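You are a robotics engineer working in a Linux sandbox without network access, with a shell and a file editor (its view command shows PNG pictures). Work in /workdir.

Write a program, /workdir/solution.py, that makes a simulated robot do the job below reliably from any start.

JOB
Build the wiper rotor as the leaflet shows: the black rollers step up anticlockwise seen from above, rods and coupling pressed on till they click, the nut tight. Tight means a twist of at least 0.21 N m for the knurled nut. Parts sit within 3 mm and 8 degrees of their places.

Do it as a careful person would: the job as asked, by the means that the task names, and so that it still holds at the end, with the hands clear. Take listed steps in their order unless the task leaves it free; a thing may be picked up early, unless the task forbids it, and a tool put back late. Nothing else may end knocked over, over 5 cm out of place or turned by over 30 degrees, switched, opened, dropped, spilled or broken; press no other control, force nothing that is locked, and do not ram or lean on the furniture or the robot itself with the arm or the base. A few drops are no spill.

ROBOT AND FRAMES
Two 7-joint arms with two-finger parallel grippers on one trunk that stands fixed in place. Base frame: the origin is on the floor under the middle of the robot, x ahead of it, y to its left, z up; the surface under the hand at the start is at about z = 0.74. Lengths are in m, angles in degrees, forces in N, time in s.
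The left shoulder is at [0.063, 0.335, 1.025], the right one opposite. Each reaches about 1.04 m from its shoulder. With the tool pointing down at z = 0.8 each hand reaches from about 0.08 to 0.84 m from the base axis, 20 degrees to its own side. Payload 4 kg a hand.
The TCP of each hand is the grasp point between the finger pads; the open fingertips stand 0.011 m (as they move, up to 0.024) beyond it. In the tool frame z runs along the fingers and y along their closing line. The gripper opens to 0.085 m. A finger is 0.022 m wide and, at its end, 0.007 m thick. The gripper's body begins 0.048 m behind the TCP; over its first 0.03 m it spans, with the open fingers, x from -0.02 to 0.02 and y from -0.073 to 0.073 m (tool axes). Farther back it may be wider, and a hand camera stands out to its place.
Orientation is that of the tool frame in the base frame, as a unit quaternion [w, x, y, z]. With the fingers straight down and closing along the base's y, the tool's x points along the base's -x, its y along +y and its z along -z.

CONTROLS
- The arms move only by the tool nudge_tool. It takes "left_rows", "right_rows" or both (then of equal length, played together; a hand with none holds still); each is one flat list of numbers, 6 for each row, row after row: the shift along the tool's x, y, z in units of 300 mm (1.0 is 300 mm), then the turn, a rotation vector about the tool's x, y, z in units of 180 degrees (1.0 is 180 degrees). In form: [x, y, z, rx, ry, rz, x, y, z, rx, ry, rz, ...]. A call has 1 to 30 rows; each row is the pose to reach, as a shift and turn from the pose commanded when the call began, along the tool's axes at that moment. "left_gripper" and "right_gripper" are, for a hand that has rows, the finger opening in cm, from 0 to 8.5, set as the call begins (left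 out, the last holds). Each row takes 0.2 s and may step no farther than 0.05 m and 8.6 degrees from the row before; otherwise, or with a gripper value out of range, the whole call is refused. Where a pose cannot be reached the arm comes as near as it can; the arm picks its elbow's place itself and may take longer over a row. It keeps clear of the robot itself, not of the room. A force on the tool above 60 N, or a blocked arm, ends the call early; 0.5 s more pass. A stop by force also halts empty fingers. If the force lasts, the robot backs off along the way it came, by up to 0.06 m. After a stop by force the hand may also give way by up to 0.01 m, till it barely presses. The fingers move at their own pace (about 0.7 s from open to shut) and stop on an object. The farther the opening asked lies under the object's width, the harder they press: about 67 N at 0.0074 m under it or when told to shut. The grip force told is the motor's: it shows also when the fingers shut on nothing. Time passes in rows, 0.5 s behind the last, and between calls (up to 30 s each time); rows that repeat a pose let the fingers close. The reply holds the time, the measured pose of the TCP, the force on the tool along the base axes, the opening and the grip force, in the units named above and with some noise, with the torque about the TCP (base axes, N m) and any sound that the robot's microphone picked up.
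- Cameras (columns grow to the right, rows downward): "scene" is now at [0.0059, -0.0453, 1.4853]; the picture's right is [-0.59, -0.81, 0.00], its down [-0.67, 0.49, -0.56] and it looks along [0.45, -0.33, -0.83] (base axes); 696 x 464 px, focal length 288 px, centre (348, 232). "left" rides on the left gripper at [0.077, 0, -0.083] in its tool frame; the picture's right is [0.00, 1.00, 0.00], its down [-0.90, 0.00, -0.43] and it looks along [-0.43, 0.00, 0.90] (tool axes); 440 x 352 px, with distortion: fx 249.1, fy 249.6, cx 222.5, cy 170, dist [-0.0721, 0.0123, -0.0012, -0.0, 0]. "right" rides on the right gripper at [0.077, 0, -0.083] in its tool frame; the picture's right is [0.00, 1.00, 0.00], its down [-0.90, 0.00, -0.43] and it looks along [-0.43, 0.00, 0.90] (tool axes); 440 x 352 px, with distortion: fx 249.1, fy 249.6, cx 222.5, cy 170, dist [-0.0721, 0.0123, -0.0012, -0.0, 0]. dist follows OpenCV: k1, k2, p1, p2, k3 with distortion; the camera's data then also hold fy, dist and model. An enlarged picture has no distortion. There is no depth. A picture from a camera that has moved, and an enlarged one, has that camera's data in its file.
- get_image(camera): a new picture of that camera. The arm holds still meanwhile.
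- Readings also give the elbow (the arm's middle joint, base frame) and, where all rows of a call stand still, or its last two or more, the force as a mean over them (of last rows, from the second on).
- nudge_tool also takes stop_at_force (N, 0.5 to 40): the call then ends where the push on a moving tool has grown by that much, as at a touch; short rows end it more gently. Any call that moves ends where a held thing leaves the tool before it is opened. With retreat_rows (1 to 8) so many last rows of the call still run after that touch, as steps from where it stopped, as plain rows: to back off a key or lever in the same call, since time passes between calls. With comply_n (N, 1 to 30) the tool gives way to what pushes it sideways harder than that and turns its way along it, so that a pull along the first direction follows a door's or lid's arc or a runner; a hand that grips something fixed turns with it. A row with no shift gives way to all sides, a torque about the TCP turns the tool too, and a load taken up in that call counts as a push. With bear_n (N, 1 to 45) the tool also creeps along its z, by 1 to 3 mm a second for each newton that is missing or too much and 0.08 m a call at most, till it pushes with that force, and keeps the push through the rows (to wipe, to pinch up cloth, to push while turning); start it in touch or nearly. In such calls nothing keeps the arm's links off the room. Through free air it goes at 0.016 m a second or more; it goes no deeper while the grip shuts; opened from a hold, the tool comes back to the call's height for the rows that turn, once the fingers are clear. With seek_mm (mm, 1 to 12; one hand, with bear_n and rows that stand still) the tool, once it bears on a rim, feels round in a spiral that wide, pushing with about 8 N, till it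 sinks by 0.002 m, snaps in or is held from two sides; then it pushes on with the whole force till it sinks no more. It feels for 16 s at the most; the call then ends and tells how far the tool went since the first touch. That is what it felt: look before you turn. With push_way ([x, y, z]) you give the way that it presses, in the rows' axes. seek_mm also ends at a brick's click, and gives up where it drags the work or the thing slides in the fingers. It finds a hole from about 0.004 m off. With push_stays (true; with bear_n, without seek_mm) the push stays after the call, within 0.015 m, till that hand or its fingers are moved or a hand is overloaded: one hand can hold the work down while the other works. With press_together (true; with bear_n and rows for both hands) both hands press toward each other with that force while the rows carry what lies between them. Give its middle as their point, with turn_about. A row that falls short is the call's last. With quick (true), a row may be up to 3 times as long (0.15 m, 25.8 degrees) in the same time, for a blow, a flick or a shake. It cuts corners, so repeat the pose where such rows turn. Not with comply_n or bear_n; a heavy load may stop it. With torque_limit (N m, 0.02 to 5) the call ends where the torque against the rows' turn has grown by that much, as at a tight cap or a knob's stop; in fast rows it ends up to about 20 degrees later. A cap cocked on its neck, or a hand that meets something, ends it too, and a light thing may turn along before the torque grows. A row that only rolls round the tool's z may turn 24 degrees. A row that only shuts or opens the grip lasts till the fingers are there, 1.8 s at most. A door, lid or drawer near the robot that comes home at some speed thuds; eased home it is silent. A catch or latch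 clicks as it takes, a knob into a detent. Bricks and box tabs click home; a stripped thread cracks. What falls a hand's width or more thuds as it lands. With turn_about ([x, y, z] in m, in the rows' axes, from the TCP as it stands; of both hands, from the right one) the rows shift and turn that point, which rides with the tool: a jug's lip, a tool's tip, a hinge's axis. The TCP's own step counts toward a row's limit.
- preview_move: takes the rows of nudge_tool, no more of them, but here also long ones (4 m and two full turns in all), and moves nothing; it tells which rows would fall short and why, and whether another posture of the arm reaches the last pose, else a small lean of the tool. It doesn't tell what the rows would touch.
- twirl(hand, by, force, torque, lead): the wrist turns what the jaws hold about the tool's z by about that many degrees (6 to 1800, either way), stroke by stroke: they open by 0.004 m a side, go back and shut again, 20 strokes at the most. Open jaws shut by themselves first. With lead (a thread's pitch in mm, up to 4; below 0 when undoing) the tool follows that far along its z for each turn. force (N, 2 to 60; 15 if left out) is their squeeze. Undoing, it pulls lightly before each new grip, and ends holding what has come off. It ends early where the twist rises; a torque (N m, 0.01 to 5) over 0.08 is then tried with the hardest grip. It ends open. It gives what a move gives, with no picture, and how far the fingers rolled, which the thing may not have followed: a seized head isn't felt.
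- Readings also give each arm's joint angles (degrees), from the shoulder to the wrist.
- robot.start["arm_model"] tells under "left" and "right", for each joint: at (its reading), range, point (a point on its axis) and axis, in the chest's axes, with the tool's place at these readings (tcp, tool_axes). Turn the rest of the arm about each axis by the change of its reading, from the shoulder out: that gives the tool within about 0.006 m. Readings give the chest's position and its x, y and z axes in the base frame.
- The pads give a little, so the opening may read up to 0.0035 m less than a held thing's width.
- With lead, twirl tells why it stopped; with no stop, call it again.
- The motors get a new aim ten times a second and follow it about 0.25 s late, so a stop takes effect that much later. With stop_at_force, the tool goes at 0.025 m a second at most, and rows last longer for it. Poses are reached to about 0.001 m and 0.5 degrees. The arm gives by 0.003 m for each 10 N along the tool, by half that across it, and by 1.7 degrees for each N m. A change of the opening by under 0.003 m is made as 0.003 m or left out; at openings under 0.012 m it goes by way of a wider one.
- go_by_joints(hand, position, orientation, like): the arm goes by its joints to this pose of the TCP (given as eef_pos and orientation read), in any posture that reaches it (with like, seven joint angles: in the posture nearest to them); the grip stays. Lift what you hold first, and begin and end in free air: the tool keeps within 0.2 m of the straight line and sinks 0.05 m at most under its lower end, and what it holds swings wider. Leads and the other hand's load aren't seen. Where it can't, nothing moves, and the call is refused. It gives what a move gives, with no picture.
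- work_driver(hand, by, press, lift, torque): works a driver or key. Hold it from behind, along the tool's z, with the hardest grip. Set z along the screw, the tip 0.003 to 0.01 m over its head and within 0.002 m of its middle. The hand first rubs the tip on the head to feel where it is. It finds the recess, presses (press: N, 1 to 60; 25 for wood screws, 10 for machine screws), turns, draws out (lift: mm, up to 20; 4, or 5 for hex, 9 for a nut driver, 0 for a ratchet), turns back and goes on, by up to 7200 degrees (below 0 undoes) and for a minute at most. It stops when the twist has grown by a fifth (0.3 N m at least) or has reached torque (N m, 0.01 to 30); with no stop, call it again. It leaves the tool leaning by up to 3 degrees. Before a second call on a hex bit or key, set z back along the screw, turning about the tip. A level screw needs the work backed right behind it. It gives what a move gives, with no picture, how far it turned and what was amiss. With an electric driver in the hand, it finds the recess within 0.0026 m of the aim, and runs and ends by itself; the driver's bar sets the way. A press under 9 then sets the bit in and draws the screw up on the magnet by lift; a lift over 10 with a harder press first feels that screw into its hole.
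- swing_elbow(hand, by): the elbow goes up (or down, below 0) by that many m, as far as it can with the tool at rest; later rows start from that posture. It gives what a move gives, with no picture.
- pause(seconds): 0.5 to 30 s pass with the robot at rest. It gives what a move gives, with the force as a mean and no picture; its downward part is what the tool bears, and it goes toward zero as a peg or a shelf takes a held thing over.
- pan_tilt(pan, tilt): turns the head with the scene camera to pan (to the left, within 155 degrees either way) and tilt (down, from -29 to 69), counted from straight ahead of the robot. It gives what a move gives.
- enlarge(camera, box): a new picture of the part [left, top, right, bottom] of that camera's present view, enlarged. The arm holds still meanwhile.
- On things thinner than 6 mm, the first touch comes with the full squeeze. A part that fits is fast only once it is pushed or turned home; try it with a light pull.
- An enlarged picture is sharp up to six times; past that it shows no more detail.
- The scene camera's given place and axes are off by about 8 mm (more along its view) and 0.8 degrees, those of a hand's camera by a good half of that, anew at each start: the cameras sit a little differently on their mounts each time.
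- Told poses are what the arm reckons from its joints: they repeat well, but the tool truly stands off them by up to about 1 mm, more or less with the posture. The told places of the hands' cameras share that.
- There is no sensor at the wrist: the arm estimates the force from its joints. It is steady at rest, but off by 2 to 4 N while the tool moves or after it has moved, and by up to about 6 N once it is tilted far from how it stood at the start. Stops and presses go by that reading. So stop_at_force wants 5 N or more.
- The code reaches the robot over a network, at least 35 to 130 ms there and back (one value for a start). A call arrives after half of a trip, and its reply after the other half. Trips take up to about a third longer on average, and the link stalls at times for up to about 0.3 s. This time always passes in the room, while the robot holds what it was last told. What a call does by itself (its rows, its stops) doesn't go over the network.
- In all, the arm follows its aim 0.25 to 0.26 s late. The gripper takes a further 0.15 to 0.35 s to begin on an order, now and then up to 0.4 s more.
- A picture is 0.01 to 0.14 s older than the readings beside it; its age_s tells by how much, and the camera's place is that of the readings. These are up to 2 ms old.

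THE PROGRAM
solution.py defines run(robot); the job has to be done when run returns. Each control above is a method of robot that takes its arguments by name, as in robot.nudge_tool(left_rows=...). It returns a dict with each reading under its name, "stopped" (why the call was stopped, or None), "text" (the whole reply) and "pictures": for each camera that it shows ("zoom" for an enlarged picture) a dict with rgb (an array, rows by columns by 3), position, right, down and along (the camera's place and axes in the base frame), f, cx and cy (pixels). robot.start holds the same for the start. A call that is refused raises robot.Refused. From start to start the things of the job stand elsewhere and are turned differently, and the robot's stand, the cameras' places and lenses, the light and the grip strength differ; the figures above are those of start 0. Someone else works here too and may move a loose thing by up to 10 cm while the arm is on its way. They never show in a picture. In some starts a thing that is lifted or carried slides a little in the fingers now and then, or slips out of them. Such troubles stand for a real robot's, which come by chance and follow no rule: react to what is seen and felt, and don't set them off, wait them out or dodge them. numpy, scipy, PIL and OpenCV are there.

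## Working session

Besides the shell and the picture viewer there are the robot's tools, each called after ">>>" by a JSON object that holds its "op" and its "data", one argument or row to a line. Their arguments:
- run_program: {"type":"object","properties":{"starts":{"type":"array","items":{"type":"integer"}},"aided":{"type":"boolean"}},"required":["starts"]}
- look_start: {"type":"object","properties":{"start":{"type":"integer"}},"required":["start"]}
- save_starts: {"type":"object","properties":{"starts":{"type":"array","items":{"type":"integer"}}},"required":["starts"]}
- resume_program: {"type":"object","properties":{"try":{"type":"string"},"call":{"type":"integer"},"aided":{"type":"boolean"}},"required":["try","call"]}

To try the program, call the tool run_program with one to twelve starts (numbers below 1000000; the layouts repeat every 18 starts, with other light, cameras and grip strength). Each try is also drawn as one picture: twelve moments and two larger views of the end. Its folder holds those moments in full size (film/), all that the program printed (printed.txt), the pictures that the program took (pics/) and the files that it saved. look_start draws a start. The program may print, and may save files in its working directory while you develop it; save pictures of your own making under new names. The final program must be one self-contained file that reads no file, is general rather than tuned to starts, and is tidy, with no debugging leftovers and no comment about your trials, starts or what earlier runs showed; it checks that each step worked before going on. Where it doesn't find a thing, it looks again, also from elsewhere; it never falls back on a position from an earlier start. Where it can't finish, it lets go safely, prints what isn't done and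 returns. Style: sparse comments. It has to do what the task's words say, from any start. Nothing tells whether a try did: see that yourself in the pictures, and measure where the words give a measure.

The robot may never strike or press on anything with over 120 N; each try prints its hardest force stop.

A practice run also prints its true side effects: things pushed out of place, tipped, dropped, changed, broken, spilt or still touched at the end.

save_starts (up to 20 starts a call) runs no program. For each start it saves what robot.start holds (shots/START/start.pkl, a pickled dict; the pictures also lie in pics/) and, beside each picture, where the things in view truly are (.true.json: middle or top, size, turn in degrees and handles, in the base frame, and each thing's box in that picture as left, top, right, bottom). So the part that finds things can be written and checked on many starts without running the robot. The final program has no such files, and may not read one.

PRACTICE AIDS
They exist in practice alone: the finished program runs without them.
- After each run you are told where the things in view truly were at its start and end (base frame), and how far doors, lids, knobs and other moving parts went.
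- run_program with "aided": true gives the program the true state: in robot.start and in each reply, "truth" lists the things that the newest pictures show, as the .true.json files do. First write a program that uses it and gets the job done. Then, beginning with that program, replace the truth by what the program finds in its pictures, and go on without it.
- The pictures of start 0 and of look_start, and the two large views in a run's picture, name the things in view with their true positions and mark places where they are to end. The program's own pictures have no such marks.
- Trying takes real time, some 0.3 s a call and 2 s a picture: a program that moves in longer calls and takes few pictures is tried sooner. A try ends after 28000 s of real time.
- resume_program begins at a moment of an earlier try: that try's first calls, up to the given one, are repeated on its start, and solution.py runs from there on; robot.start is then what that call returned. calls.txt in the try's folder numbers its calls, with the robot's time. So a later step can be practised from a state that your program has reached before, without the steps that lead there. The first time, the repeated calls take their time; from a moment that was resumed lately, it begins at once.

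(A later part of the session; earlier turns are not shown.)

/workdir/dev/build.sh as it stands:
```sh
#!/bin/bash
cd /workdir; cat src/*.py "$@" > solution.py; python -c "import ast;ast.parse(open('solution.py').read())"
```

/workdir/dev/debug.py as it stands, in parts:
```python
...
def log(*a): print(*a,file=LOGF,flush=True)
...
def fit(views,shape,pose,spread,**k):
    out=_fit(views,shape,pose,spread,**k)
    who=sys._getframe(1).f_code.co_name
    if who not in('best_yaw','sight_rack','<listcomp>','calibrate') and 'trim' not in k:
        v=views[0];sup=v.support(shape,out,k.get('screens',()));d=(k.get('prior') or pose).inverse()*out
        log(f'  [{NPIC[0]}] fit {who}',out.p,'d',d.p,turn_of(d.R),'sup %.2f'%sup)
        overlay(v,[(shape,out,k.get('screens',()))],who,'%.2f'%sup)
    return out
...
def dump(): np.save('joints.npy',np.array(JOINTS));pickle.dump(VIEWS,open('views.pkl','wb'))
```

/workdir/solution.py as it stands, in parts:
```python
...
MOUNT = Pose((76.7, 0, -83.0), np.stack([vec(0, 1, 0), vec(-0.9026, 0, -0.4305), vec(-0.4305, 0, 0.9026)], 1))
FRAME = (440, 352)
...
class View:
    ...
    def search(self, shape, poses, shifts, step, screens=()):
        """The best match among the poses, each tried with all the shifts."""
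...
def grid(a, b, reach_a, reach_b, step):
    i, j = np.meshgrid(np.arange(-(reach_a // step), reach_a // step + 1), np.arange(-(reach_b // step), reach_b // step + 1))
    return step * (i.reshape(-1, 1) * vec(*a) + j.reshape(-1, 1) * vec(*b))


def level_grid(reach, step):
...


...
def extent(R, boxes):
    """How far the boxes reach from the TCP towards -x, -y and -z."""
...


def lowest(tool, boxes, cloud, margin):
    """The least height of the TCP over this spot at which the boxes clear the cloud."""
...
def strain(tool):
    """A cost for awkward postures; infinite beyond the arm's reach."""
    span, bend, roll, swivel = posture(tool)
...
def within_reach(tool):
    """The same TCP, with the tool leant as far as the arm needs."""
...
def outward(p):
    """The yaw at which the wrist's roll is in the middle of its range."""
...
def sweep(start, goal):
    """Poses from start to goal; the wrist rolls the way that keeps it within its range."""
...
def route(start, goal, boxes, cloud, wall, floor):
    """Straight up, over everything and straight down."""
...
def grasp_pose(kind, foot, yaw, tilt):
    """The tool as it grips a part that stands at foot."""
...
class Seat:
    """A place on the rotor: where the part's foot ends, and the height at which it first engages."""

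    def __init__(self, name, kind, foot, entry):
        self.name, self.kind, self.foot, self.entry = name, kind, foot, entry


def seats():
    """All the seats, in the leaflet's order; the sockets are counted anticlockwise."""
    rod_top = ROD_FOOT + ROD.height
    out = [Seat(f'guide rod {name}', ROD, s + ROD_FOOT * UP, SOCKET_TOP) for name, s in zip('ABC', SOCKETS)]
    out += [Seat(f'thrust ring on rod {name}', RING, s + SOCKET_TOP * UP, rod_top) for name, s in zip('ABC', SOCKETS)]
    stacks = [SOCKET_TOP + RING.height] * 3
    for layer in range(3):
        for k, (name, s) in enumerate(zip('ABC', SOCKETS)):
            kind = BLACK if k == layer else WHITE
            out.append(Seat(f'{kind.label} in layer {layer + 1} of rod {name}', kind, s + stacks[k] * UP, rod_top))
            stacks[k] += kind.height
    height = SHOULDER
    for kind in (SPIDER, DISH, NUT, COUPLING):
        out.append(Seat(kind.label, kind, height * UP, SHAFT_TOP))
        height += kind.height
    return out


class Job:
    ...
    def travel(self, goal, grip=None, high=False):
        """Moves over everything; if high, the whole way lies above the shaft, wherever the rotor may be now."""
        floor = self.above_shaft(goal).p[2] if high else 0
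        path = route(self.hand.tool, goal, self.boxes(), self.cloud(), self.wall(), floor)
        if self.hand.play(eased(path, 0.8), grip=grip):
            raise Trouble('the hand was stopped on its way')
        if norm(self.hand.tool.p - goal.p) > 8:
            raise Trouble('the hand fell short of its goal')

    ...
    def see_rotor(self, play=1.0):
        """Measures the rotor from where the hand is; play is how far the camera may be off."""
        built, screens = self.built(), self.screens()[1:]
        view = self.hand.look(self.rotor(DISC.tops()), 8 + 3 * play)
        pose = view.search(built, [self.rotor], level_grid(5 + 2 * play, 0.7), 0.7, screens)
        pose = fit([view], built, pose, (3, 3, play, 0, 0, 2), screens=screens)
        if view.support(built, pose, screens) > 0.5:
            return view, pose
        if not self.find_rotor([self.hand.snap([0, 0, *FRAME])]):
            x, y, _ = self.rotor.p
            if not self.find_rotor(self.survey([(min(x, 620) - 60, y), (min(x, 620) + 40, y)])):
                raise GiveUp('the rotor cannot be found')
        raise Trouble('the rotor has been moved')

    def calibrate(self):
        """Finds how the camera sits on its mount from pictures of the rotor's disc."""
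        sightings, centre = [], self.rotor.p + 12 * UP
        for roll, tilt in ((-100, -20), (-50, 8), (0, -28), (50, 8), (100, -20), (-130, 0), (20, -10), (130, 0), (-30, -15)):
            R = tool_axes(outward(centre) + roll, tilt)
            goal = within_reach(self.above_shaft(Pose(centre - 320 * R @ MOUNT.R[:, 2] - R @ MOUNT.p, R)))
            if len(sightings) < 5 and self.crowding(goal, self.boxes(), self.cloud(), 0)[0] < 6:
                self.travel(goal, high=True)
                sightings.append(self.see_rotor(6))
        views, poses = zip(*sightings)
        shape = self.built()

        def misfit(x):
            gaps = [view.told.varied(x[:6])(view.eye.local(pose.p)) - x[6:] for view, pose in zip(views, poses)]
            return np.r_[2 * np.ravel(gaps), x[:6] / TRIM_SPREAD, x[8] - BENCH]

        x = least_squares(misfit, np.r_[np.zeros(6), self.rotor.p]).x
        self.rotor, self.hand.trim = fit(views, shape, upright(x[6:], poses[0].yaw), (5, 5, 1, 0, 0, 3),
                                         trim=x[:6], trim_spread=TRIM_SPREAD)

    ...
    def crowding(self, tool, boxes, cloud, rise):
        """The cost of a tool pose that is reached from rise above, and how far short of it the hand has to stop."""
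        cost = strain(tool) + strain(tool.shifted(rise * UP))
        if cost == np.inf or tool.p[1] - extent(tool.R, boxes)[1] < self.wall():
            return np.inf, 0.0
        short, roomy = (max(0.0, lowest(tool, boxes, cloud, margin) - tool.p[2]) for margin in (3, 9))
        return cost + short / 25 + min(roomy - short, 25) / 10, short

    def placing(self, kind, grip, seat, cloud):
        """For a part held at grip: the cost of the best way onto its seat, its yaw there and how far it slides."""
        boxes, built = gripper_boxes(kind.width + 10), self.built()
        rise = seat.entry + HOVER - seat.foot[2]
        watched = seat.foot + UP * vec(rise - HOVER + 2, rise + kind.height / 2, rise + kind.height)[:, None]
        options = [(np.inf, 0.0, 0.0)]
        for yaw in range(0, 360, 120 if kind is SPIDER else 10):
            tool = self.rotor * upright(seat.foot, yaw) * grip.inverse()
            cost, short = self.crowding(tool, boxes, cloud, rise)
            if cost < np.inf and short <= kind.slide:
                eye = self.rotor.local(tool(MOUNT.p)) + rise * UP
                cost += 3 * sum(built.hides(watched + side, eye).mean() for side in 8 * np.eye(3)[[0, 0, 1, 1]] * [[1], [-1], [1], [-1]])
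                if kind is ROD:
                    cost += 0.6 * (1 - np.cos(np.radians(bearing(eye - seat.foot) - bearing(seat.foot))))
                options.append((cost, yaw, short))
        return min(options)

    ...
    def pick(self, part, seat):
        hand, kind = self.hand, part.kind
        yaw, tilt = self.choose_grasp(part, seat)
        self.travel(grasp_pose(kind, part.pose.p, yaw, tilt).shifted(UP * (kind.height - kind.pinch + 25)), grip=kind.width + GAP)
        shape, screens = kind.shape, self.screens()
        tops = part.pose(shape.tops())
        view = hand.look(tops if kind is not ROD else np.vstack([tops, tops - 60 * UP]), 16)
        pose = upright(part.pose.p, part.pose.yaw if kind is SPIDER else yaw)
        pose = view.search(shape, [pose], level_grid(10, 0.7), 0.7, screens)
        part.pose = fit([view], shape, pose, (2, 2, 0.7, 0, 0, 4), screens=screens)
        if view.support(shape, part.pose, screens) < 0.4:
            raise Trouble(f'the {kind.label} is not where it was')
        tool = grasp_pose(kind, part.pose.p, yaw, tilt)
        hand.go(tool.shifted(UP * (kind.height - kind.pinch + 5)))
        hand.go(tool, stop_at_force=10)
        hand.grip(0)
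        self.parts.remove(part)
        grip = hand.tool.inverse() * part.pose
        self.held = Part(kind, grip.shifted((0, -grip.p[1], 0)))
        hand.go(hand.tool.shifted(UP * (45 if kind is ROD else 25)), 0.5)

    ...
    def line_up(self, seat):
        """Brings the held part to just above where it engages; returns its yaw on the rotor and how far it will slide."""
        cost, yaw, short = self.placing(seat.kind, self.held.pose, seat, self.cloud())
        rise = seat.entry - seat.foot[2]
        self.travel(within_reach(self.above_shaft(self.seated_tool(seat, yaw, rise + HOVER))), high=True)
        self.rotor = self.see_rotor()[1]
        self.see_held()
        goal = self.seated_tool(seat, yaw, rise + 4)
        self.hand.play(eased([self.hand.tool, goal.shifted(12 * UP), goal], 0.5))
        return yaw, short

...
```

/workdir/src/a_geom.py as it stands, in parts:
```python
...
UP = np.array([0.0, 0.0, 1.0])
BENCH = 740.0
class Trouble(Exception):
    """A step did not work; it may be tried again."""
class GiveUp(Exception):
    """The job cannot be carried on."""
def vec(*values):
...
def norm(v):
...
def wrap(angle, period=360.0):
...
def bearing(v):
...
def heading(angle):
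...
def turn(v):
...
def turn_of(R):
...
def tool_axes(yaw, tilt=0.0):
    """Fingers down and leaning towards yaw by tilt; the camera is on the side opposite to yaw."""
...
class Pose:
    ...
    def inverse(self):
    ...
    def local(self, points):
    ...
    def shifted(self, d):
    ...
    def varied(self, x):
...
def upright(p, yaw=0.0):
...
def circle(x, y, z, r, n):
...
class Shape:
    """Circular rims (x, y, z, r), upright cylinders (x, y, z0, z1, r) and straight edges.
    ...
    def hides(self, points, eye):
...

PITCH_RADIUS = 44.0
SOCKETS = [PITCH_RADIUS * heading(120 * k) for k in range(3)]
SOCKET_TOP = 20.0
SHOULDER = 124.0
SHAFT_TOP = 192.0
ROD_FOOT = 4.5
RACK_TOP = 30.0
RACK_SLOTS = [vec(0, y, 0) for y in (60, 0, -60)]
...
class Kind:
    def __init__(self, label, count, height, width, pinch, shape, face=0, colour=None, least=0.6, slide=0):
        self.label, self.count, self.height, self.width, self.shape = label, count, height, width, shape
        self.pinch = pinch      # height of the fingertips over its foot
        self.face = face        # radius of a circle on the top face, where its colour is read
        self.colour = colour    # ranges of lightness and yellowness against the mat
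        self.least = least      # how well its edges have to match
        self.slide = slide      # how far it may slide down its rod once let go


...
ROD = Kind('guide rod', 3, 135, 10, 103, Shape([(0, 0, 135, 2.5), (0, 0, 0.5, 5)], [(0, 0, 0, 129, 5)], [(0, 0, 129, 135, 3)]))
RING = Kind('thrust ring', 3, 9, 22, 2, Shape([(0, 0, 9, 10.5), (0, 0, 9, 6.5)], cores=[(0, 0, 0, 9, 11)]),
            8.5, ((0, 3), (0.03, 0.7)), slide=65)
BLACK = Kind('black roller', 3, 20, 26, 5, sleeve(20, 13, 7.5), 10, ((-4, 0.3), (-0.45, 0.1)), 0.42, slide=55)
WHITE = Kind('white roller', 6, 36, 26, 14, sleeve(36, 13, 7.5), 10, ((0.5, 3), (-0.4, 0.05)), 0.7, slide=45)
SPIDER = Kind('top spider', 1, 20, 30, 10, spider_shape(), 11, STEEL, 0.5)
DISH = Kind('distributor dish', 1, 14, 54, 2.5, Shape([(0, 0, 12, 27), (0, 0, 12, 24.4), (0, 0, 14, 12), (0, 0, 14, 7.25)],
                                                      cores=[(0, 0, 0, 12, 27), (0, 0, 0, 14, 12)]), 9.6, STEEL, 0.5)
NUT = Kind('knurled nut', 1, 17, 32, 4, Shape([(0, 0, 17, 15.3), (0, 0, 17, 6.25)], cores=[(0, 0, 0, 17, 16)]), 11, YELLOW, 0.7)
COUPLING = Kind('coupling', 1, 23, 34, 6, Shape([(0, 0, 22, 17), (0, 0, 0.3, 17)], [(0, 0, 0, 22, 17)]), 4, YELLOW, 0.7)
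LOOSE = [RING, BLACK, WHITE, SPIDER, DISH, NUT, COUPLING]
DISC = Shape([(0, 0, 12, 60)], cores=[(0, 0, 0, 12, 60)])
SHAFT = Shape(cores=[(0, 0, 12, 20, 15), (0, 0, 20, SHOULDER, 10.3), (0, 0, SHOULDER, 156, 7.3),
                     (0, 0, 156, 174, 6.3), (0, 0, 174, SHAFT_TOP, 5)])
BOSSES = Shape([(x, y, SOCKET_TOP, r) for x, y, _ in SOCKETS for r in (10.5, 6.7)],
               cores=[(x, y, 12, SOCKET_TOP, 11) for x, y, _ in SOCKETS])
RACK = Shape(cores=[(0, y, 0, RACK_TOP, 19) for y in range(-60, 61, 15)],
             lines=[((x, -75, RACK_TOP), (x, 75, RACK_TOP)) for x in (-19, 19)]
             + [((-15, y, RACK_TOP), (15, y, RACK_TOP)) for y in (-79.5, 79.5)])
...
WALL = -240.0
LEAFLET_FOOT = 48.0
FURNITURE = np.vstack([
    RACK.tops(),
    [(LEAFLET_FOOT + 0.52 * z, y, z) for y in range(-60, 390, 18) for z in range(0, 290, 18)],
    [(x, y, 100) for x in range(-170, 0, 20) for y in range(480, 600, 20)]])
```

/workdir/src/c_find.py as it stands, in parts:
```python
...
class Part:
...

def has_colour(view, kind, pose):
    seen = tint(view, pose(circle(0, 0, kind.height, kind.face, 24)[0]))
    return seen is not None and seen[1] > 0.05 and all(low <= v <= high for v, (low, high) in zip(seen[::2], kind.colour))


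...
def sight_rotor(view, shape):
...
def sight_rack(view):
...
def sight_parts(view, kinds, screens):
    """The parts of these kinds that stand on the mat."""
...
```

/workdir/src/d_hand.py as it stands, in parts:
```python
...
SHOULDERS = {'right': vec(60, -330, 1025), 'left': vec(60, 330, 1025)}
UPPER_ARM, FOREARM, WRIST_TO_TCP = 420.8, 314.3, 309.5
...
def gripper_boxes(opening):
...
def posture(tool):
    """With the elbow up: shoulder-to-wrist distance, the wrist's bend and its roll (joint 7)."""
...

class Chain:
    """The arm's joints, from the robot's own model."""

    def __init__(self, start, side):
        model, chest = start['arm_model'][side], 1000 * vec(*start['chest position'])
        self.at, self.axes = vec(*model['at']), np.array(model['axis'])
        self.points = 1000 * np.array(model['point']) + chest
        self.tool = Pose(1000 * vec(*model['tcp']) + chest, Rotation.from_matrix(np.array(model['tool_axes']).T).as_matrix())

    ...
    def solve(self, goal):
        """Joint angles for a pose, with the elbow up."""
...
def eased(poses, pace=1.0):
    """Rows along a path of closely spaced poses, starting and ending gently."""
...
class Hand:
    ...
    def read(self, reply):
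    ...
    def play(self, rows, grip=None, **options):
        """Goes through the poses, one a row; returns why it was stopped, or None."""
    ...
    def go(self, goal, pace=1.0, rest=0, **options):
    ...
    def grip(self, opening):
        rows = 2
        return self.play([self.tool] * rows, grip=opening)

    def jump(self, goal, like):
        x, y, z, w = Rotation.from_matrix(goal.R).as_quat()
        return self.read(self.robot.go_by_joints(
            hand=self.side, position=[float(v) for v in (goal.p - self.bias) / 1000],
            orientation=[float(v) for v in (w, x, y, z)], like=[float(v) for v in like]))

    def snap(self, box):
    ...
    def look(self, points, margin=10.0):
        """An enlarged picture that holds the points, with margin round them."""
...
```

View /workdir/pics/a.png

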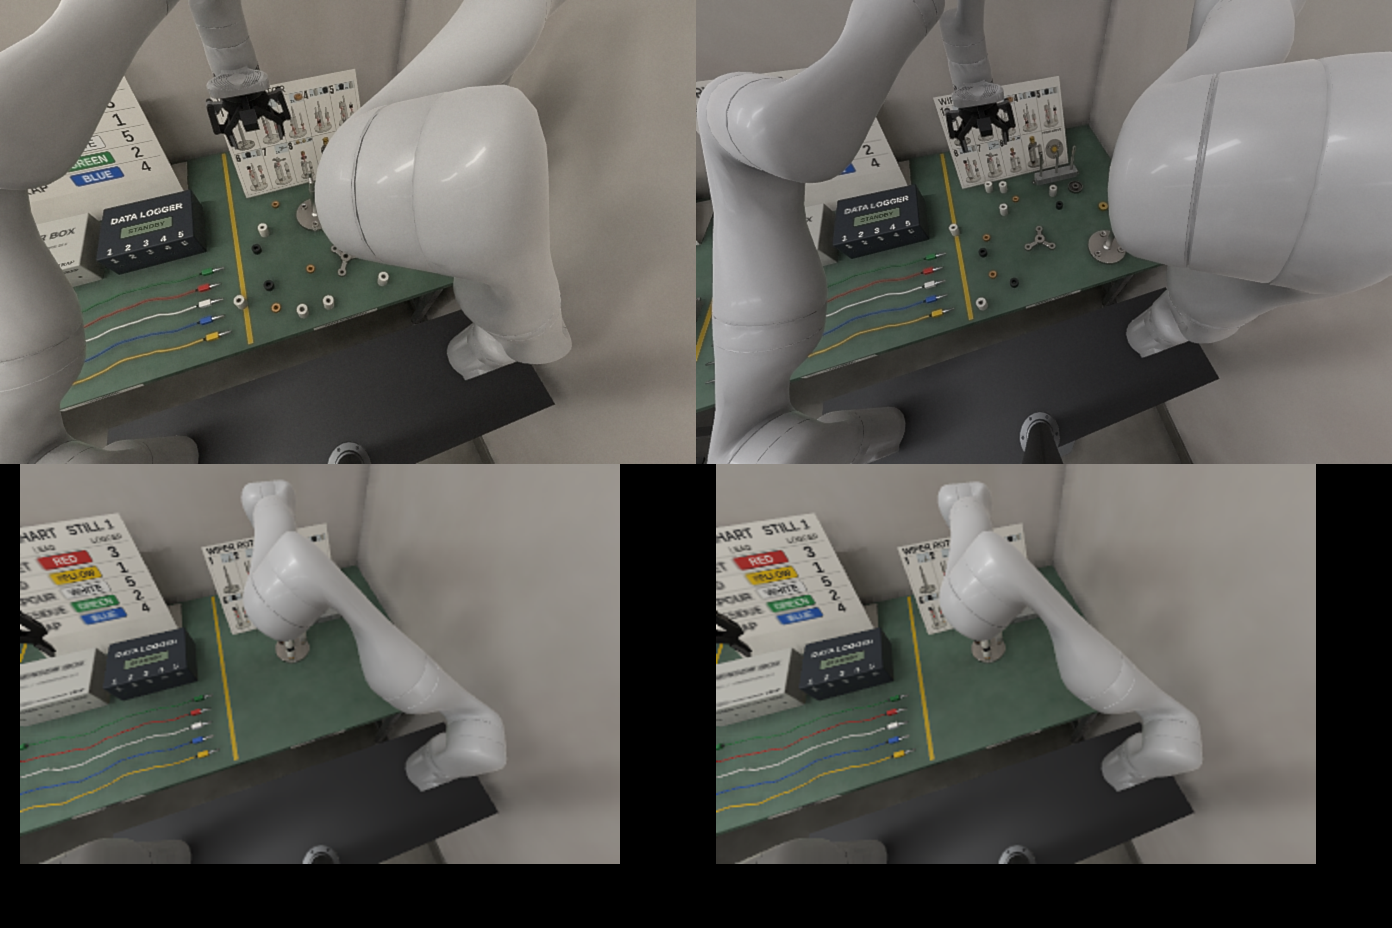

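```bash
cd /workdir; python - <<'EOF'
s=open('src/a_geom.py').read()
s=s.replace("SHOULDER = 124.0","SHOULDER = 123.0")
s=s.replace("NUT = Kind('knurled nut', 1, 17, 32, 4,","NUT = Kind('knurled nut', 1, 17, 32, 5,").replace("COUPLING = Kind('coupling', 1, 23, 34, 6, Shape([(0, 0, 22, 17), (0, 0, 0.3, 17)], [(0, 0, 0, 22, 17)])","COUPLING = Kind('coupling', 1, 22, 34, 5, Shape([(0, 0, 22, 16.4)], [(0, 0, 0, 22, 17)])")
s=s.replace("RACK_TOP = 30.0","THREAD_PITCH = 1.75\nRACK_TOP = 30.0")
open('src/a_geom.py','w').write(s)
s=open('src/d_hand.py').read()
s=s.replace("class Chain:",'''def elbow(tool):
    """Where the elbow goes; the arm swings it aside as the wrist rolls."""
    span, _, roll, _ = posture(tool)
    ahead = (tool.p - WRIST_TO_TCP * tool.R[:, 2] - SHOULDERS['right']) / span
    along = min(UPPER_ARM, (span ** 2 + UPPER_ARM ** 2 - FOREARM ** 2) / (2 * span))
    out = turn(0.42 * roll * ahead) @ np.cross(ahead, heading(bearing(ahead) + 90))
    return SHOULDERS['right'] + along * ahead + np.sqrt(UPPER_ARM ** 2 - along ** 2) * out


class Chain:''')
s=s.replace('''    def jump(self''','''    def twist(self, readings):
        """The mean torque about the vertical."""
        total = 0.0
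        for _ in range(readings):
            self.read(self.robot.pause(seconds=0.5))
            total += self.torque[2]
        return total / readings

    def jump(self''')
s=s.replace("        rows = 2\n        return self.play([self.tool] * rows, grip=opening)","        return self.play([self.tool] * 2, grip=opening)")
open('src/d_hand.py','w').write(s)
EOF
cat > src/f_job.py <<'EOF'

# ---------------------------------------------------------------- the job

TILTS = (0, -6, 6, -12, 12, -18, 18, -25, 25, -32)
YAWS = range(0, 360, 10)
GAP = 14.0        # how much wider than a part the fingers come down
HOVER = 22.0
TIGHT = 0.21
TRIM_SPREAD = vec(3, 3, 5, 0.5, 0.5, 0.5)
SCANS = [[(320, -170), (470, -170), (620, -170)],
         [(600, 30), (450, 30), (300, 30), (300, -330), (450, -330), (600, -330)]]


class Seat:
    """A place on the rotor: where the part's foot ends, and the height at which it first engages."""

    def __init__(self, name, kind, foot, entry):
        self.name, self.kind, self.foot, self.entry = name, kind, foot, entry
        self.rise = entry - foot[2]


def seats():
    """All the seats, in the leaflet's order; the sockets are counted anticlockwise."""
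    rod_top = ROD_FOOT + ROD.height
    out = [Seat(f'guide rod {name}', ROD, s + ROD_FOOT * UP, SOCKET_TOP) for name, s in zip('ABC', SOCKETS)]
    out += [Seat(f'thrust ring on rod {name}', RING, s + SOCKET_TOP * UP, rod_top) for name, s in zip('ABC', SOCKETS)]
    stacks = [SOCKET_TOP + RING.height] * 3
    for layer in range(3):
        for k, (name, s) in enumerate(zip('ABC', SOCKETS)):
            kind = BLACK if k == layer else WHITE
            out.append(Seat(f'{kind.label} in layer {layer + 1} of rod {name}', kind, s + stacks[k] * UP, rod_top))
            stacks[k] += kind.height
    height = SHOULDER
    for kind in (SPIDER, DISH, NUT, COUPLING):
        out.append(Seat(kind.label, kind, height * UP, SHAFT_TOP))
        height += kind.height
    return out


class Job:
    def __init__(self, robot):
        self.robot = robot
        self.hand, self.spare = Hand(robot, 'right'), Hand(robot, 'left')
        self.rotor = self.rack = None
        self.held = None      # its pose is in the tool's frame
        self.parts, self.fitted = [], []

    # -- what is where

    def built(self, without=None):
        return sum((seat.kind.shape.at(*seat.foot) for seat in self.fitted if seat is not without), DISC + BOSSES + SHAFT)

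    def screens(self, without=None):
        out = [(self.built(without), self.rotor)] if self.rotor else []
        out += [(RACK, self.rack)] if self.rack else []
        return out + ([(self.held.kind.shape, self.hand.tool * self.held.pose)] if self.held else [])

    def cloud(self, without=None):
        out = [np.zeros((0, 3))] + [part.pose(part.kind.hull) for part in self.parts if part is not without]
        if self.rotor:
            out.append(self.rotor(self.built().tops()))
        if self.rack:
            out.append(self.rack(FURNITURE))
        return np.vstack(out)

    def wall(self):
        return self.rack.p[1] + WALL if self.rack else -480.0

    def boxes(self, opening=0):
        boxes = gripper_boxes(max(opening, self.hand.opening))
        if self.held:
            points = self.held.pose(self.held.kind.hull)
            boxes = np.concatenate([boxes, [(points.min(0), points.max(0))]])
        return boxes

    def left_over(self, kind):
        return kind.count - sum(seat.kind is kind for seat in self.fitted) - bool(self.held and self.held.kind is kind)

    # -- getting about

    def above_shaft(self, tool):
        least = BENCH + SHAFT_TOP + 14 + extent(tool.R, gripper_boxes(self.hand.opening))[2]
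        return tool.shifted(UP * max(0.0, least - tool.p[2]))

    def travel(self, goal, grip=None, high=False):
        """Moves over everything; if high, the whole way lies above the shaft, wherever the rotor may be now."""
        floor = self.above_shaft(goal).p[2] if high else 0
        path = route(self.hand.tool, goal, self.boxes(grip or 0), self.cloud(), self.wall(), floor)
        if self.hand.play(eased(path, 0.8), grip=grip):
            raise Trouble('the move was cut short')
        if norm(self.hand.tool.p - goal.p) > 8:
            raise Trouble('the hand fell short of its goal')

    def lift(self, height):
        self.hand.go(within_reach(self.hand.tool.shifted(height * UP)), 0.5)

    def crowding(self, tool, boxes, cloud, rise):
        """The cost of a tool pose that is reached from rise above, and how far short of it the hand has to stop."""
        cost = strain(tool) + strain(tool.shifted(rise * UP))
        if cost == np.inf or min(tool.p[1] - extent(tool.R, boxes)[1], elbow(tool)[1] - 70) < self.wall():
            return np.inf, 0.0
        short, roomy = (max(0.0, lowest(tool, boxes, cloud, margin) - tool.p[2]) for margin in (3, 9))
        return cost + short / 25 + min(roomy - short, 25) / 10, short

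    def viewpoint(self, target, distance, roll, tilt):
        """A tool pose above the shaft's height from which the camera looks at target, or None."""
        R = tool_axes(outward(target) + roll, tilt)
        tool = within_reach(self.above_shaft(Pose(target - distance * R @ MOUNT.R[:, 2] - R @ MOUNT.p, R)))
        cost, short = self.crowding(tool, self.boxes(), self.cloud(), 0)
        return tool if cost < 7 and not short else None

    # -- looking round

    def survey(self, spots):
        views = []
        for x, y in spots:
            self.travel(within_reach(Pose((x, y, BENCH + 380), tool_axes(180, -8))), None if self.held else 85)
            views += [self.hand.snap(box) for box in ([0, 0, 250, 200], [190, 0, 440, 200])]
        return views

    def find_rotor(self, views):
        support, pose = max((sight_rotor(view, self.built()) for view in views), key=lambda f: f[0])
        if support > 0.5:
            self.rotor = upright(pose.p, self.rotor.yaw + wrap(pose.yaw - self.rotor.yaw, 120)) if self.rotor else pose
        return support > 0.5

    def find_rack(self, views):
        score, pose = max((sight_rack(view) for view in views), key=lambda f: f[0])
        if score > 0.55:
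            self.rack = pose
        return score > 0.55

    def see_rotor(self, play=1.0):
        """Measures the rotor from where the hand is; play is how far the camera may be off."""
        built, screens = self.built(), self.screens()[1:]
        view = self.hand.look(self.rotor(DISC.tops()), 8 + 3 * play)
        for yaws in ([0], range(-30, 31, 2)):
            poses = [self.rotor * upright((0, 0, 0), yaw) for yaw in yaws]
            pose = view.search(built, poses, level_grid(5 + 2 * play, 0.8), 0.8, screens)
            pose = fit([view], built, pose, (3, 3, play, 0, 0, 2), screens=screens)
            if view.support(built + Shape(), pose, screens) > 0.5 and view.support(marks(built), pose, screens) > 0.4:
                return view, pose
        if not self.find_rotor([self.hand.snap([0, 0, *FRAME])]) and not any(self.find_rotor(self.survey(s)) for s in SCANS):
            raise GiveUp('the rotor cannot be found')
        raise Trouble('the rotor is not where it was')

    def take_stock(self, views):
        """Lists the loose parts that stand on the mat; returns whether all were seen."""
        clusters = []
        kinds = [kind for kind in LOOSE if self.left_over(kind)]
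        for view in views:
            for part in sight_parts(view, kinds, self.screens()):
                x, y, _ = self.rack.local(part.pose.p)
                same = [c for c in clusters if c[0].kind is part.kind and norm(c[0].pose.p - part.pose.p) < 15]
                if same:
                    same[0].append(part)
                elif x < LEAFLET_FOOT or y < LEAFLET_END:
                    clusters.append([part])
        parts = [Part(c[0].kind, max(c, key=lambda p: p.merit).pose, sum(p.merit ** 2 for p in c)) for c in clusters]
        self.parts = [part for part in self.parts if part.kind is ROD]
        for kind in kinds:
            self.parts += sorted((p for p in parts if p.kind is kind), key=lambda p: -p.merit)[:self.left_over(kind)]
        return all(sum(p.kind is kind and p.merit > 0.4 for p in self.parts) == self.left_over(kind) for kind in kinds)

    def look_round(self):
        views = []
        for spots in SCANS:
            views += self.survey(spots)
            self.find_rotor(views)
            if self.take_stock(views):
                break
        return views

    def calibrate(self):
        """Finds how the camera sits on its mount from pictures of the rotor's disc."""
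        sightings = []
        for roll, tilt in ((-100, -20), (-50, 8), (0, -28), (50, 8), (100, -20), (20, -10), (-30, -15), (-70, 0), (-130, 0)):
            goal = self.viewpoint(self.rotor.p + 12 * UP, 320, roll, tilt)
            if goal and len(sightings) < 5:
                self.travel(goal, high=True)
                sightings.append(self.see_rotor(6))
        if len(sightings) < 2:
            raise GiveUp('the rotor is out of reach')
        views, poses = zip(*sightings)

        def misfit(x):
            gaps = [view.told.varied(x[:6])(view.eye.local(pose.p)) - x[6:] for view, pose in zip(views, poses)]
            return np.r_[2 * np.ravel(gaps), x[:6] / TRIM_SPREAD, x[8] - BENCH]

        x = least_squares(misfit, np.r_[np.zeros(6), self.rotor.p]).x
        rotor, trim = fit(views, self.built(), upright(x[6:], poses[0].yaw), (5, 5, 1, 0, 0, 3),
                          trim=x[:6], trim_spread=TRIM_SPREAD)
        if min(view.support(self.built(), rotor) for view in views) < 0.6:
            self.rotor = poses[-1]
            raise Trouble('the pictures of the rotor do not agree')
        self.rotor, self.hand.trim = rotor, trim

    def prepare(self):
        self.spare.go(Pose((400, 400, BENCH + 380), tool_axes(30)))
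        home = Pose((430, -170, BENCH + 380), tool_axes(190, -8))
        try:
            self.hand.jump(home, Chain(self.robot.start, 'right').solve(home))
        except self.robot.Refused:
            self.travel(home, high=True)
        views = []
        for spots in SCANS:
            views += self.survey(spots)
            if self.find_rotor(views) and self.find_rack(views):
                break
        else:
            raise GiveUp('the rotor or the rod rack cannot be found')
        self.parts = [Part(ROD, upright(self.rack(slot))) for slot in RACK_SLOTS]
        first = self.rotor
        self.insist('calibrating the camera', self.calibrate)
        for view in views:
            view.eye = view.told.varied(self.hand.trim)
        self.find_rack(views)
        self.parts = [Part(ROD, upright(self.rack(slot))) for slot in RACK_SLOTS]
        if norm(self.rotor.p - first.p) > 20 or not self.take_stock(views):
            self.look_round()

    # -- choosing grips

    def seated(self, seat, yaw, grip, rise=0.0):
        return self.rotor * upright(seat.foot + rise * UP, yaw) * grip.inverse()

    def placing(self, grip, seat, cloud):
        """For a part held at grip: the cost of the best way onto its seat, its yaw there and how far it slides."""
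        kind = seat.kind
        boxes, built = gripper_boxes(kind.width + 10), self.built()
        rise = seat.rise + HOVER
        heights = (seat.rise + 2, rise + kind.height / 2, rise + kind.height, kind.height + 2)
        watched = np.vstack([circle(*(seat.foot + z * UP), 9, 4)[0] for z in heights])
        options = [(np.inf, 0, 0.0)]
        for yaw in range(0, 360, 120) if kind is SPIDER else YAWS:
            tool = self.seated(seat, yaw, grip)
            cost, short = self.crowding(tool, boxes, cloud, rise)
            if cost < np.inf and short <= kind.slide:
                eye = self.rotor.local(tool(MOUNT.p)) + rise * UP
                cost += 10 * built.hides(watched, eye).mean()
                if kind is ROD:
                    cost += 0.6 * (1 - np.cos(np.radians(bearing(eye - seat.foot) - bearing(seat.foot))))
                options.append((cost, yaw, short))
        return min(options)

    def stroke(self, seat, tilt, cloud):
        """The widest range of tool yaws over which the nut can be turned at this tilt, as (first, last)."""
        foot, boxes = self.rotor(seat.foot), gripper_boxes(NUT.width + 10)
        best, first = (0, 0), None
        for yaw in outward(foot) + np.arange(140, -141, -10):
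            cost, short = self.crowding(grasp_pose(NUT, foot, yaw, tilt), boxes, cloud, 14)
            first = None if cost > 9 or short else yaw if first is None else first
            if first is not None and first - yaw > best[0] - best[1]:
                best = (first, yaw)
        return best

    def choose_grasp(self, part, seat):
        """The cost, yaw and tilt of the grip that best suits both the part's place and its seat."""
        kind, cloud, built = part.kind, self.cloud(without=part), self.built()
        boxes = np.concatenate([gripper_boxes(kind.width + GAP), gripper_boxes(kind.width)[7:9]])
        top = self.rotor.local(part.pose.p + kind.height * UP)[None]
        best = (np.inf, 0, 0)
        for tilt in TILTS:
            onward = None
            for yaw in YAWS if abs(tilt) / 12 < best[0] else ():
                tool = grasp_pose(kind, part.pose.p, yaw, tilt)
                cost, short = self.crowding(tool, boxes, cloud, 55)
                cost += abs(tilt) / 12 + 0.1 * (tilt > 0)
                if short > 0 or cost >= best[0]:
                    continue
                cost += 3 * built.hides(top, self.rotor.local(tool(MOUNT.p) + 45 * UP))[0]
                if onward is None or kind is SPIDER:
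                    onward = self.placing(tool.inverse() * part.pose, seat, cloud)[0]
                best = min(best, (cost + onward, yaw, tilt))
        return best

    # -- picking

    def fetch(self, seat):
        for looked in (False, True):
            parts = sorted((p for p in self.parts if p.kind is seat.kind), key=lambda p: norm(p.pose.p - self.rotor.p))
            for part in parts:
                cost, yaw, tilt = self.choose_grasp(part, seat)
                if cost < np.inf:
                    return self.pick(part, yaw, tilt)
            if not looked:
                self.look_round()
        raise Trouble(f'no {seat.kind.label} is to be had')

    def pick(self, part, yaw, tilt):
        hand, kind, shape = self.hand, part.kind, part.kind.shape
        depth = kind.height - kind.pinch
        self.travel(grasp_pose(kind, part.pose.p, yaw, tilt).shifted(UP * (depth + 25)), grip=kind.width + GAP)
        screens, tops = self.screens(), part.pose(shape.tops())
        view = hand.look(np.vstack([tops, tops - min(60, kind.height) * UP]), 16)
        pose = upright(part.pose.p, part.pose.yaw if kind is SPIDER else yaw)
        pose = fit([view], shape, view.search(shape, [pose], level_grid(10, 0.7), 0.7, screens), (2, 2, 0.7, 0, 0, 4), screens=screens)
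        if view.support(shape, pose, screens) < 0.5 or not has_colour(view, kind, pose):
            self.parts.remove(part)
            self.look_round()
            raise Trouble(f'the {kind.label} is not where it was')
        part.pose = pose
        tool = grasp_pose(kind, pose.p, yaw, tilt)
        hand.go(tool.shifted(UP * (depth + 5)))
        hand.go(tool, stop_at_force=9)
        if hand.tool.p[2] > tool.p[2] + 2.5:
            self.lift(depth + 20)
            self.look_round()
            raise Trouble('the fingers met something')
        self.close_on(part)

    def close_on(self, part):
        hand, kind = self.hand, part.kind
        hand.grip(0)
        if not kind.width - 4.5 < hand.opening < kind.width + 2.5:
            hand.grip(kind.width + GAP)
            self.lift(kind.height - kind.pinch + 20)
            self.look_round()
            raise Trouble(f'the fingers did not close on the {kind.label}')
        self.parts.remove(part)
        grip = hand.tool.inverse() * part.pose
        self.held = Part(kind, grip.shifted((0, -grip.p[1], 0)))
        self.lift(45 if kind is ROD else 25)
        self.confirm_hold()

    def confirm_hold(self):
        if self.hand.opening < self.held.kind.width - 5:
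            raise Trouble(f'the {self.held.kind.label} has left the fingers')

    def see_held(self):
        """Measures how the part sits in the fingers."""
        kind, shape = self.held.kind, self.held.kind.shape
        view = self.hand.look((self.hand.tool * self.held.pose)(kind.hull), 12)
        last = view.tool * self.held.pose
        spread = (2, 2, 2, 3, 3, 4) if kind is SPIDER else (2, 0.5, 2, 0.5, 3, 0)
        poses = [fit([view], shape, last, spread)]
        if view.support(shape, poses[0]) < 0.75:
            pivot = view.tool((0, 0, 12))
            turned = [Pose(pivot, turn(a * view.tool.R[:, 1])) * last.shifted(-pivot) for a in range(-24, 25, 3)]
            for across in (0, -4, 4):
                shifts = grid(last.R[:, 2], view.tool.R[:, 1], 24, 1, 0.5) + across * view.tool.R[:, 0]
                poses.append(fit([view], shape, view.search(shape, turned, shifts, 0.7), 2 * vec(*spread)))
        pose = max(poses, key=lambda pose: view.support(shape, pose))
        if view.support(shape, pose) < 0.45:
            raise Trouble(f'the {kind.label} cannot be made out in the fingers')
        self.held.pose = view.tool.inverse() * pose

    # -- fitting

    def gap(self, seat):
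        """How far the held part's foot is above its seat."""
        return self.rotor.local(self.hand.tool(self.held.pose.p))[2] - seat.foot[2]

    def line_up(self, seat):
        """Brings the held part to just above where it engages; returns its yaw on the rotor and how far it will slide."""
        for _ in range(4):
            cost, yaw, short = self.placing(self.held.pose, seat, self.cloud())
            if cost == np.inf:
                raise Trouble(f'the {seat.kind.label} cannot be fitted with this grip')
            planned = self.seated(seat, yaw, self.held.pose, seat.rise + HOVER)
            self.travel(within_reach(self.above_shaft(planned)), high=True)
            self.rotor = self.see_rotor()[1]
            self.see_held()
            change = planned.inverse() * self.seated(seat, yaw, self.held.pose, seat.rise + HOVER)
            if norm(change.p) < 5 and norm(turn_of(change.R)) < 3:
                goal = self.seated(seat, yaw, self.held.pose, seat.rise + 4)
                self.hand.play(eased([self.hand.tool, goal.shifted(12 * UP), goal], 0.5))
                self.confirm_hold()
                return yaw, short
        raise Trouble(f'the {seat.kind.label} keeps shifting in the fingers')

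    def insert(self, seat):
        """Lowers the held part onto the rotor; rods and coupling are pressed till they click."""
        hand, kind = self.hand, seat.kind
        yaw, short = self.line_up(seat)
        hand.heard = ''
        goal = self.seated(seat, yaw, self.held.pose, short or -4)
        engaged = {ROD: 7, SPIDER: 7, NUT: 14, COUPLING: 12}.get(kind, seat.rise - 12)
        for _ in range(2):
            hand.go(goal, stop_at_force=7)
            if self.gap(seat) < max(engaged, short + 3):
                break
        else:
            self.lift(seat.rise + HOVER - self.gap(seat))
            raise Trouble(f'the {kind.label} did not go on')
        if kind in (ROD, COUPLING):
            for _ in range(5):
                if self.clicked() or hand.force[2] > 48:
                    break
                hand.go(hand.tool.shifted(-10 * UP), stop_at_force=10)
            if not self.clicked():
                self.lift(seat.rise + HOVER + 15)
                raise Trouble(f'the {kind.label} did not click')
        self.unload()
        hand.grip(kind.width + 10)
        self.held = None
        self.fitted.append(seat)

    def clicked(self):
        return 'snap' in self.hand.heard or 'click' in self.hand.heard

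    def unload(self):
        """Takes the push off, so that the hand doesn't dive as the fingers open."""
        if self.hand.force[2] > 5:
            self.hand.go(self.hand.tool.shifted(0.45 * self.hand.force[2] * UP))

    def tighten(self, seat):
        """Runs the nut down stroke by stroke, then pulls it tight while pressing the rotor onto the mat."""
        hand, cloud = self.hand, self.cloud()
        tilt = max(TILTS[:7], key=lambda t: np.subtract(*self.stroke(seat, t, cloud)) - 8 * abs(t))
        first, last = self.stroke(seat, tilt, cloud)
        if first - last < 40:
            raise GiveUp('there is no room to turn the nut')
        height = THREAD_RUN

        def at(yaw, z):
            return grasp_pose(NUT, self.rotor(seat.foot + z * UP), yaw, tilt)

        def regrip(yaw):
            self.unload()
            hand.grip(NUT.width + 10)
            hand.play(eased(sweep(hand.tool, at(yaw, height)), 2.4), quick=True)
            hand.grip(0)
            if abs(hand.opening - NUT.width) > 4:
                raise Trouble('the fingers did not close on the nut')

        def screw(start, by, step, push, **options):
            yaws = np.linspace(start, start - by, int(np.ceil(by / step)) + 1)
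            origin = at(start, 0).inverse()
            rows = [hand.tool * origin * at(yaw, (yaw - start) * THREAD_PITCH / 360 - push) for yaw in yaws]
            return hand.play(rows[0 if push else 1:], quick=step > 8, **options)

        turned, met = 0.0, False
        while not met:
            if turned > 5000:
                raise Trouble('the nut does not come down')
            regrip(first)
            free = (height - 2.0) * 360 / THREAD_PITCH
            by = min(first - last, free) if free > 60 else first - last
            met = screw(first, by, 20, 2, torque_limit=0.2) if free > 60 else screw(first, by, 8, 6, torque_limit=0.2)
            by = wrap(first - (bearing(hand.tool.R[:, 1]) - 90) - by / 2) + by / 2
            turned, height = turned + by, max(0.0, height - by * THREAD_PITCH / 360)
            met = met and height < 3
        height = 0.0
        for push in (6, 9, 12):
            yaw = min(first, (first + last) / 2 + 25)
            regrip(yaw)
            rest = hand.twist(5)
            for step in range(4):
                screw(yaw - 12 * step, 12, 3, 1.5 if step else push)
                if hand.twist(3) - rest > 1.6 * TIGHT:
                    break
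            twist = hand.twist(6) - rest
            print(f'the nut holds {twist:.2f} N m')
            if twist > 1.25 * TIGHT:
                break
        self.unload()
        hand.grip(NUT.width + 10)

    def withdraw(self):
        fingers = gripper_boxes(self.hand.opening)[7:11]
        fingers[:, 0, 1] = fingers[:, 0, 1].min()
        self.lift(max(25.0, lowest(self.hand.tool, fingers, self.cloud(), 8) - self.hand.tool.p[2]))

    def check(self, seat):
        """Looks for the part on its seat, from several sides if need be."""
        kind, screens = seat.kind, self.screens(without=seat)
        shape = kind.shape if kind in (ROD, COUPLING) else Shape(kind.shape.rims[:2], cores=kind.shape.walls + kind.shape.cores)
        pose = self.rotor * upright(seat.foot)
        tops = pose(circle(0, 0, kind.height + 1, kind.width / 2, 12)[0])
        places = [self.hand.tool] + [self.viewpoint(tops.mean(0), 230, roll, -5) for roll in (0, -50, -100, 50, 100, -140)]
        seen = [p for p in places if p and self.built(seat).hides(self.rotor.local(tops), self.rotor.local(p(MOUNT.p))).mean() < 0.45]
        for place in seen[:3]:
            if place is not places[0]:
                self.travel(place, high=True)
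            view = self.hand.look(tops, 16)
            found = fit([view], shape, pose, (0.7, 0.7, 3, 0, 0, 0), screens=screens)
            if view.support(shape, found, screens) > 0.55 and abs(found.p[2] - pose.p[2]) < 3 and has_colour(view, kind, found):
                return
        self.fitted.remove(seat)
        raise Trouble(f'the {kind.label} is not on its seat')

    def fit_part(self, seat):
        if seat not in self.fitted:
            if not self.held:
                self.fetch(seat)
            self.insert(seat)
        if seat.kind is NUT:
            self.tighten(seat)
        self.withdraw()
        self.check(seat)

    # -- the whole job

    def insist(self, name, step, *arguments):
        for _ in range(7):
            try:
                return step(*arguments)
            except (Trouble, self.robot.Refused) as trouble:
                print(f'{name}: {trouble}')
            if self.held and self.hand.opening < self.held.kind.width - 5:
                self.held = None
                self.look_round()
        raise GiveUp(f'{name} keeps failing')

    def build(self):
        self.prepare()
        for seat in seats():
            self.insist(seat.name, self.fit_part, seat)
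        self.travel(within_reach(self.hand.tool.shifted(80 * UP)), grip=85)


def run(robot):
    job = Job(robot)
    try:
        job.build()
        print('The rotor is built.')
    except (GiveUp, Trouble, robot.Refused) as reason:
        print(f'Stopped: {reason}. Not done:', ', '.join(seat.name for seat in seats()[len(job.fitted):]))
EOF
python - <<'EOF'
s=open('/workdir/src/a_geom.py').read()
s=s.replace("THREAD_PITCH = 1.75\n","THREAD_PITCH = 1.75\nTHREAD_RUN = 10.5\n")
s=s.replace("        self.slide = slide ","        self.hull = np.vstack([shape.tops(), shape.tops() * (1, 1, 0)])\n        self.slide = slide ")
s=s.replace("LEAFLET_FOOT = 48.0\n","LEAFLET_FOOT, LEAFLET_END = 48.0, -60.0\n")
s=s.replace("PITCH_RADIUS = 44.0",'''def marks(shape):
    """The part of the shape's outline that tells how it is turned."""
    return Shape([rim for rim in shape.rims if rim[0] or rim[1]], shape.walls, shape.cores)


PITCH_RADIUS = 44.0''',1)
open('/workdir/src/a_geom.py','w').write(s)
s=open('/workdir/src/c_find.py').read()
s=s.replace('''def has_colour(view, kind, pose):
''','''def has_colour(view, kind, pose):
    if not kind.colour:
        return True
''')
open('/workdir/src/c_find.py','w').write(s)
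s=open('/workdir/src/f_job.py').read()
s=s.replace("built + Shape()","built")
open('/workdir/src/f_job.py','w').write(s)
EOF
cat > dev/full.py <<'EOF'
_print=print
def print(*a): _print(*a);log('PRINT',*a)
_insist=Job.insist
def _i(self,name,*a):
    log('==',name,'cpu %.0f'%time.process_time());return _insist(self,name,*a)
Job.insist=_i
_cg=Job.choose_grasp
def _c(self,part,seat):
    r=_cg(self,part,seat);log('  grasp',part.pose.p,np.array(r));return r
Job.choose_grasp=_c
_lu=Job.line_up
def _l(self,seat):
    r=_lu(self,seat);log('  lined',np.array(r),'foot',self.rotor.local(self.hand.tool(self.held.pose.p))-seat.foot,'grip',self.held.pose.p);return r
Job.line_up=_l
_gap=Job.gap
def _g(self,seat):
    r=_gap(self,seat);log('  gap %.1f'%r);return r
Job.gap=_g
_tw=Hand.twist
def _t(self,n):
    v=[_tw(self,1) for _ in range(n)];log('  twist',[round(float(x),2) for x in v],'yaw %.0f'%bearing(self.tool.R[:,1]));return np.mean(v)
Hand.twist=_t
_ts=Job.take_stock
def _s2(self,views):
    r=_ts(self,views);log('  stock',r,'trim',self.hand.trim,' '.join('%s(%d,%d,%.1f)'%(p.kind.label[:5],*p.pose.p[:2],p.merit) for p in self.parts));return r
Job.take_stock=_s2
_run=run
def run(robot):
    try: _run(robot)
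    except Exception: print(traceback.format_exc()[-600:])
    dump()
EOF
dev/build.sh dev/debug.py dev/full.py; python -m pyflakes solution.py 2>/dev/null | head
```

```text
(no output)
```

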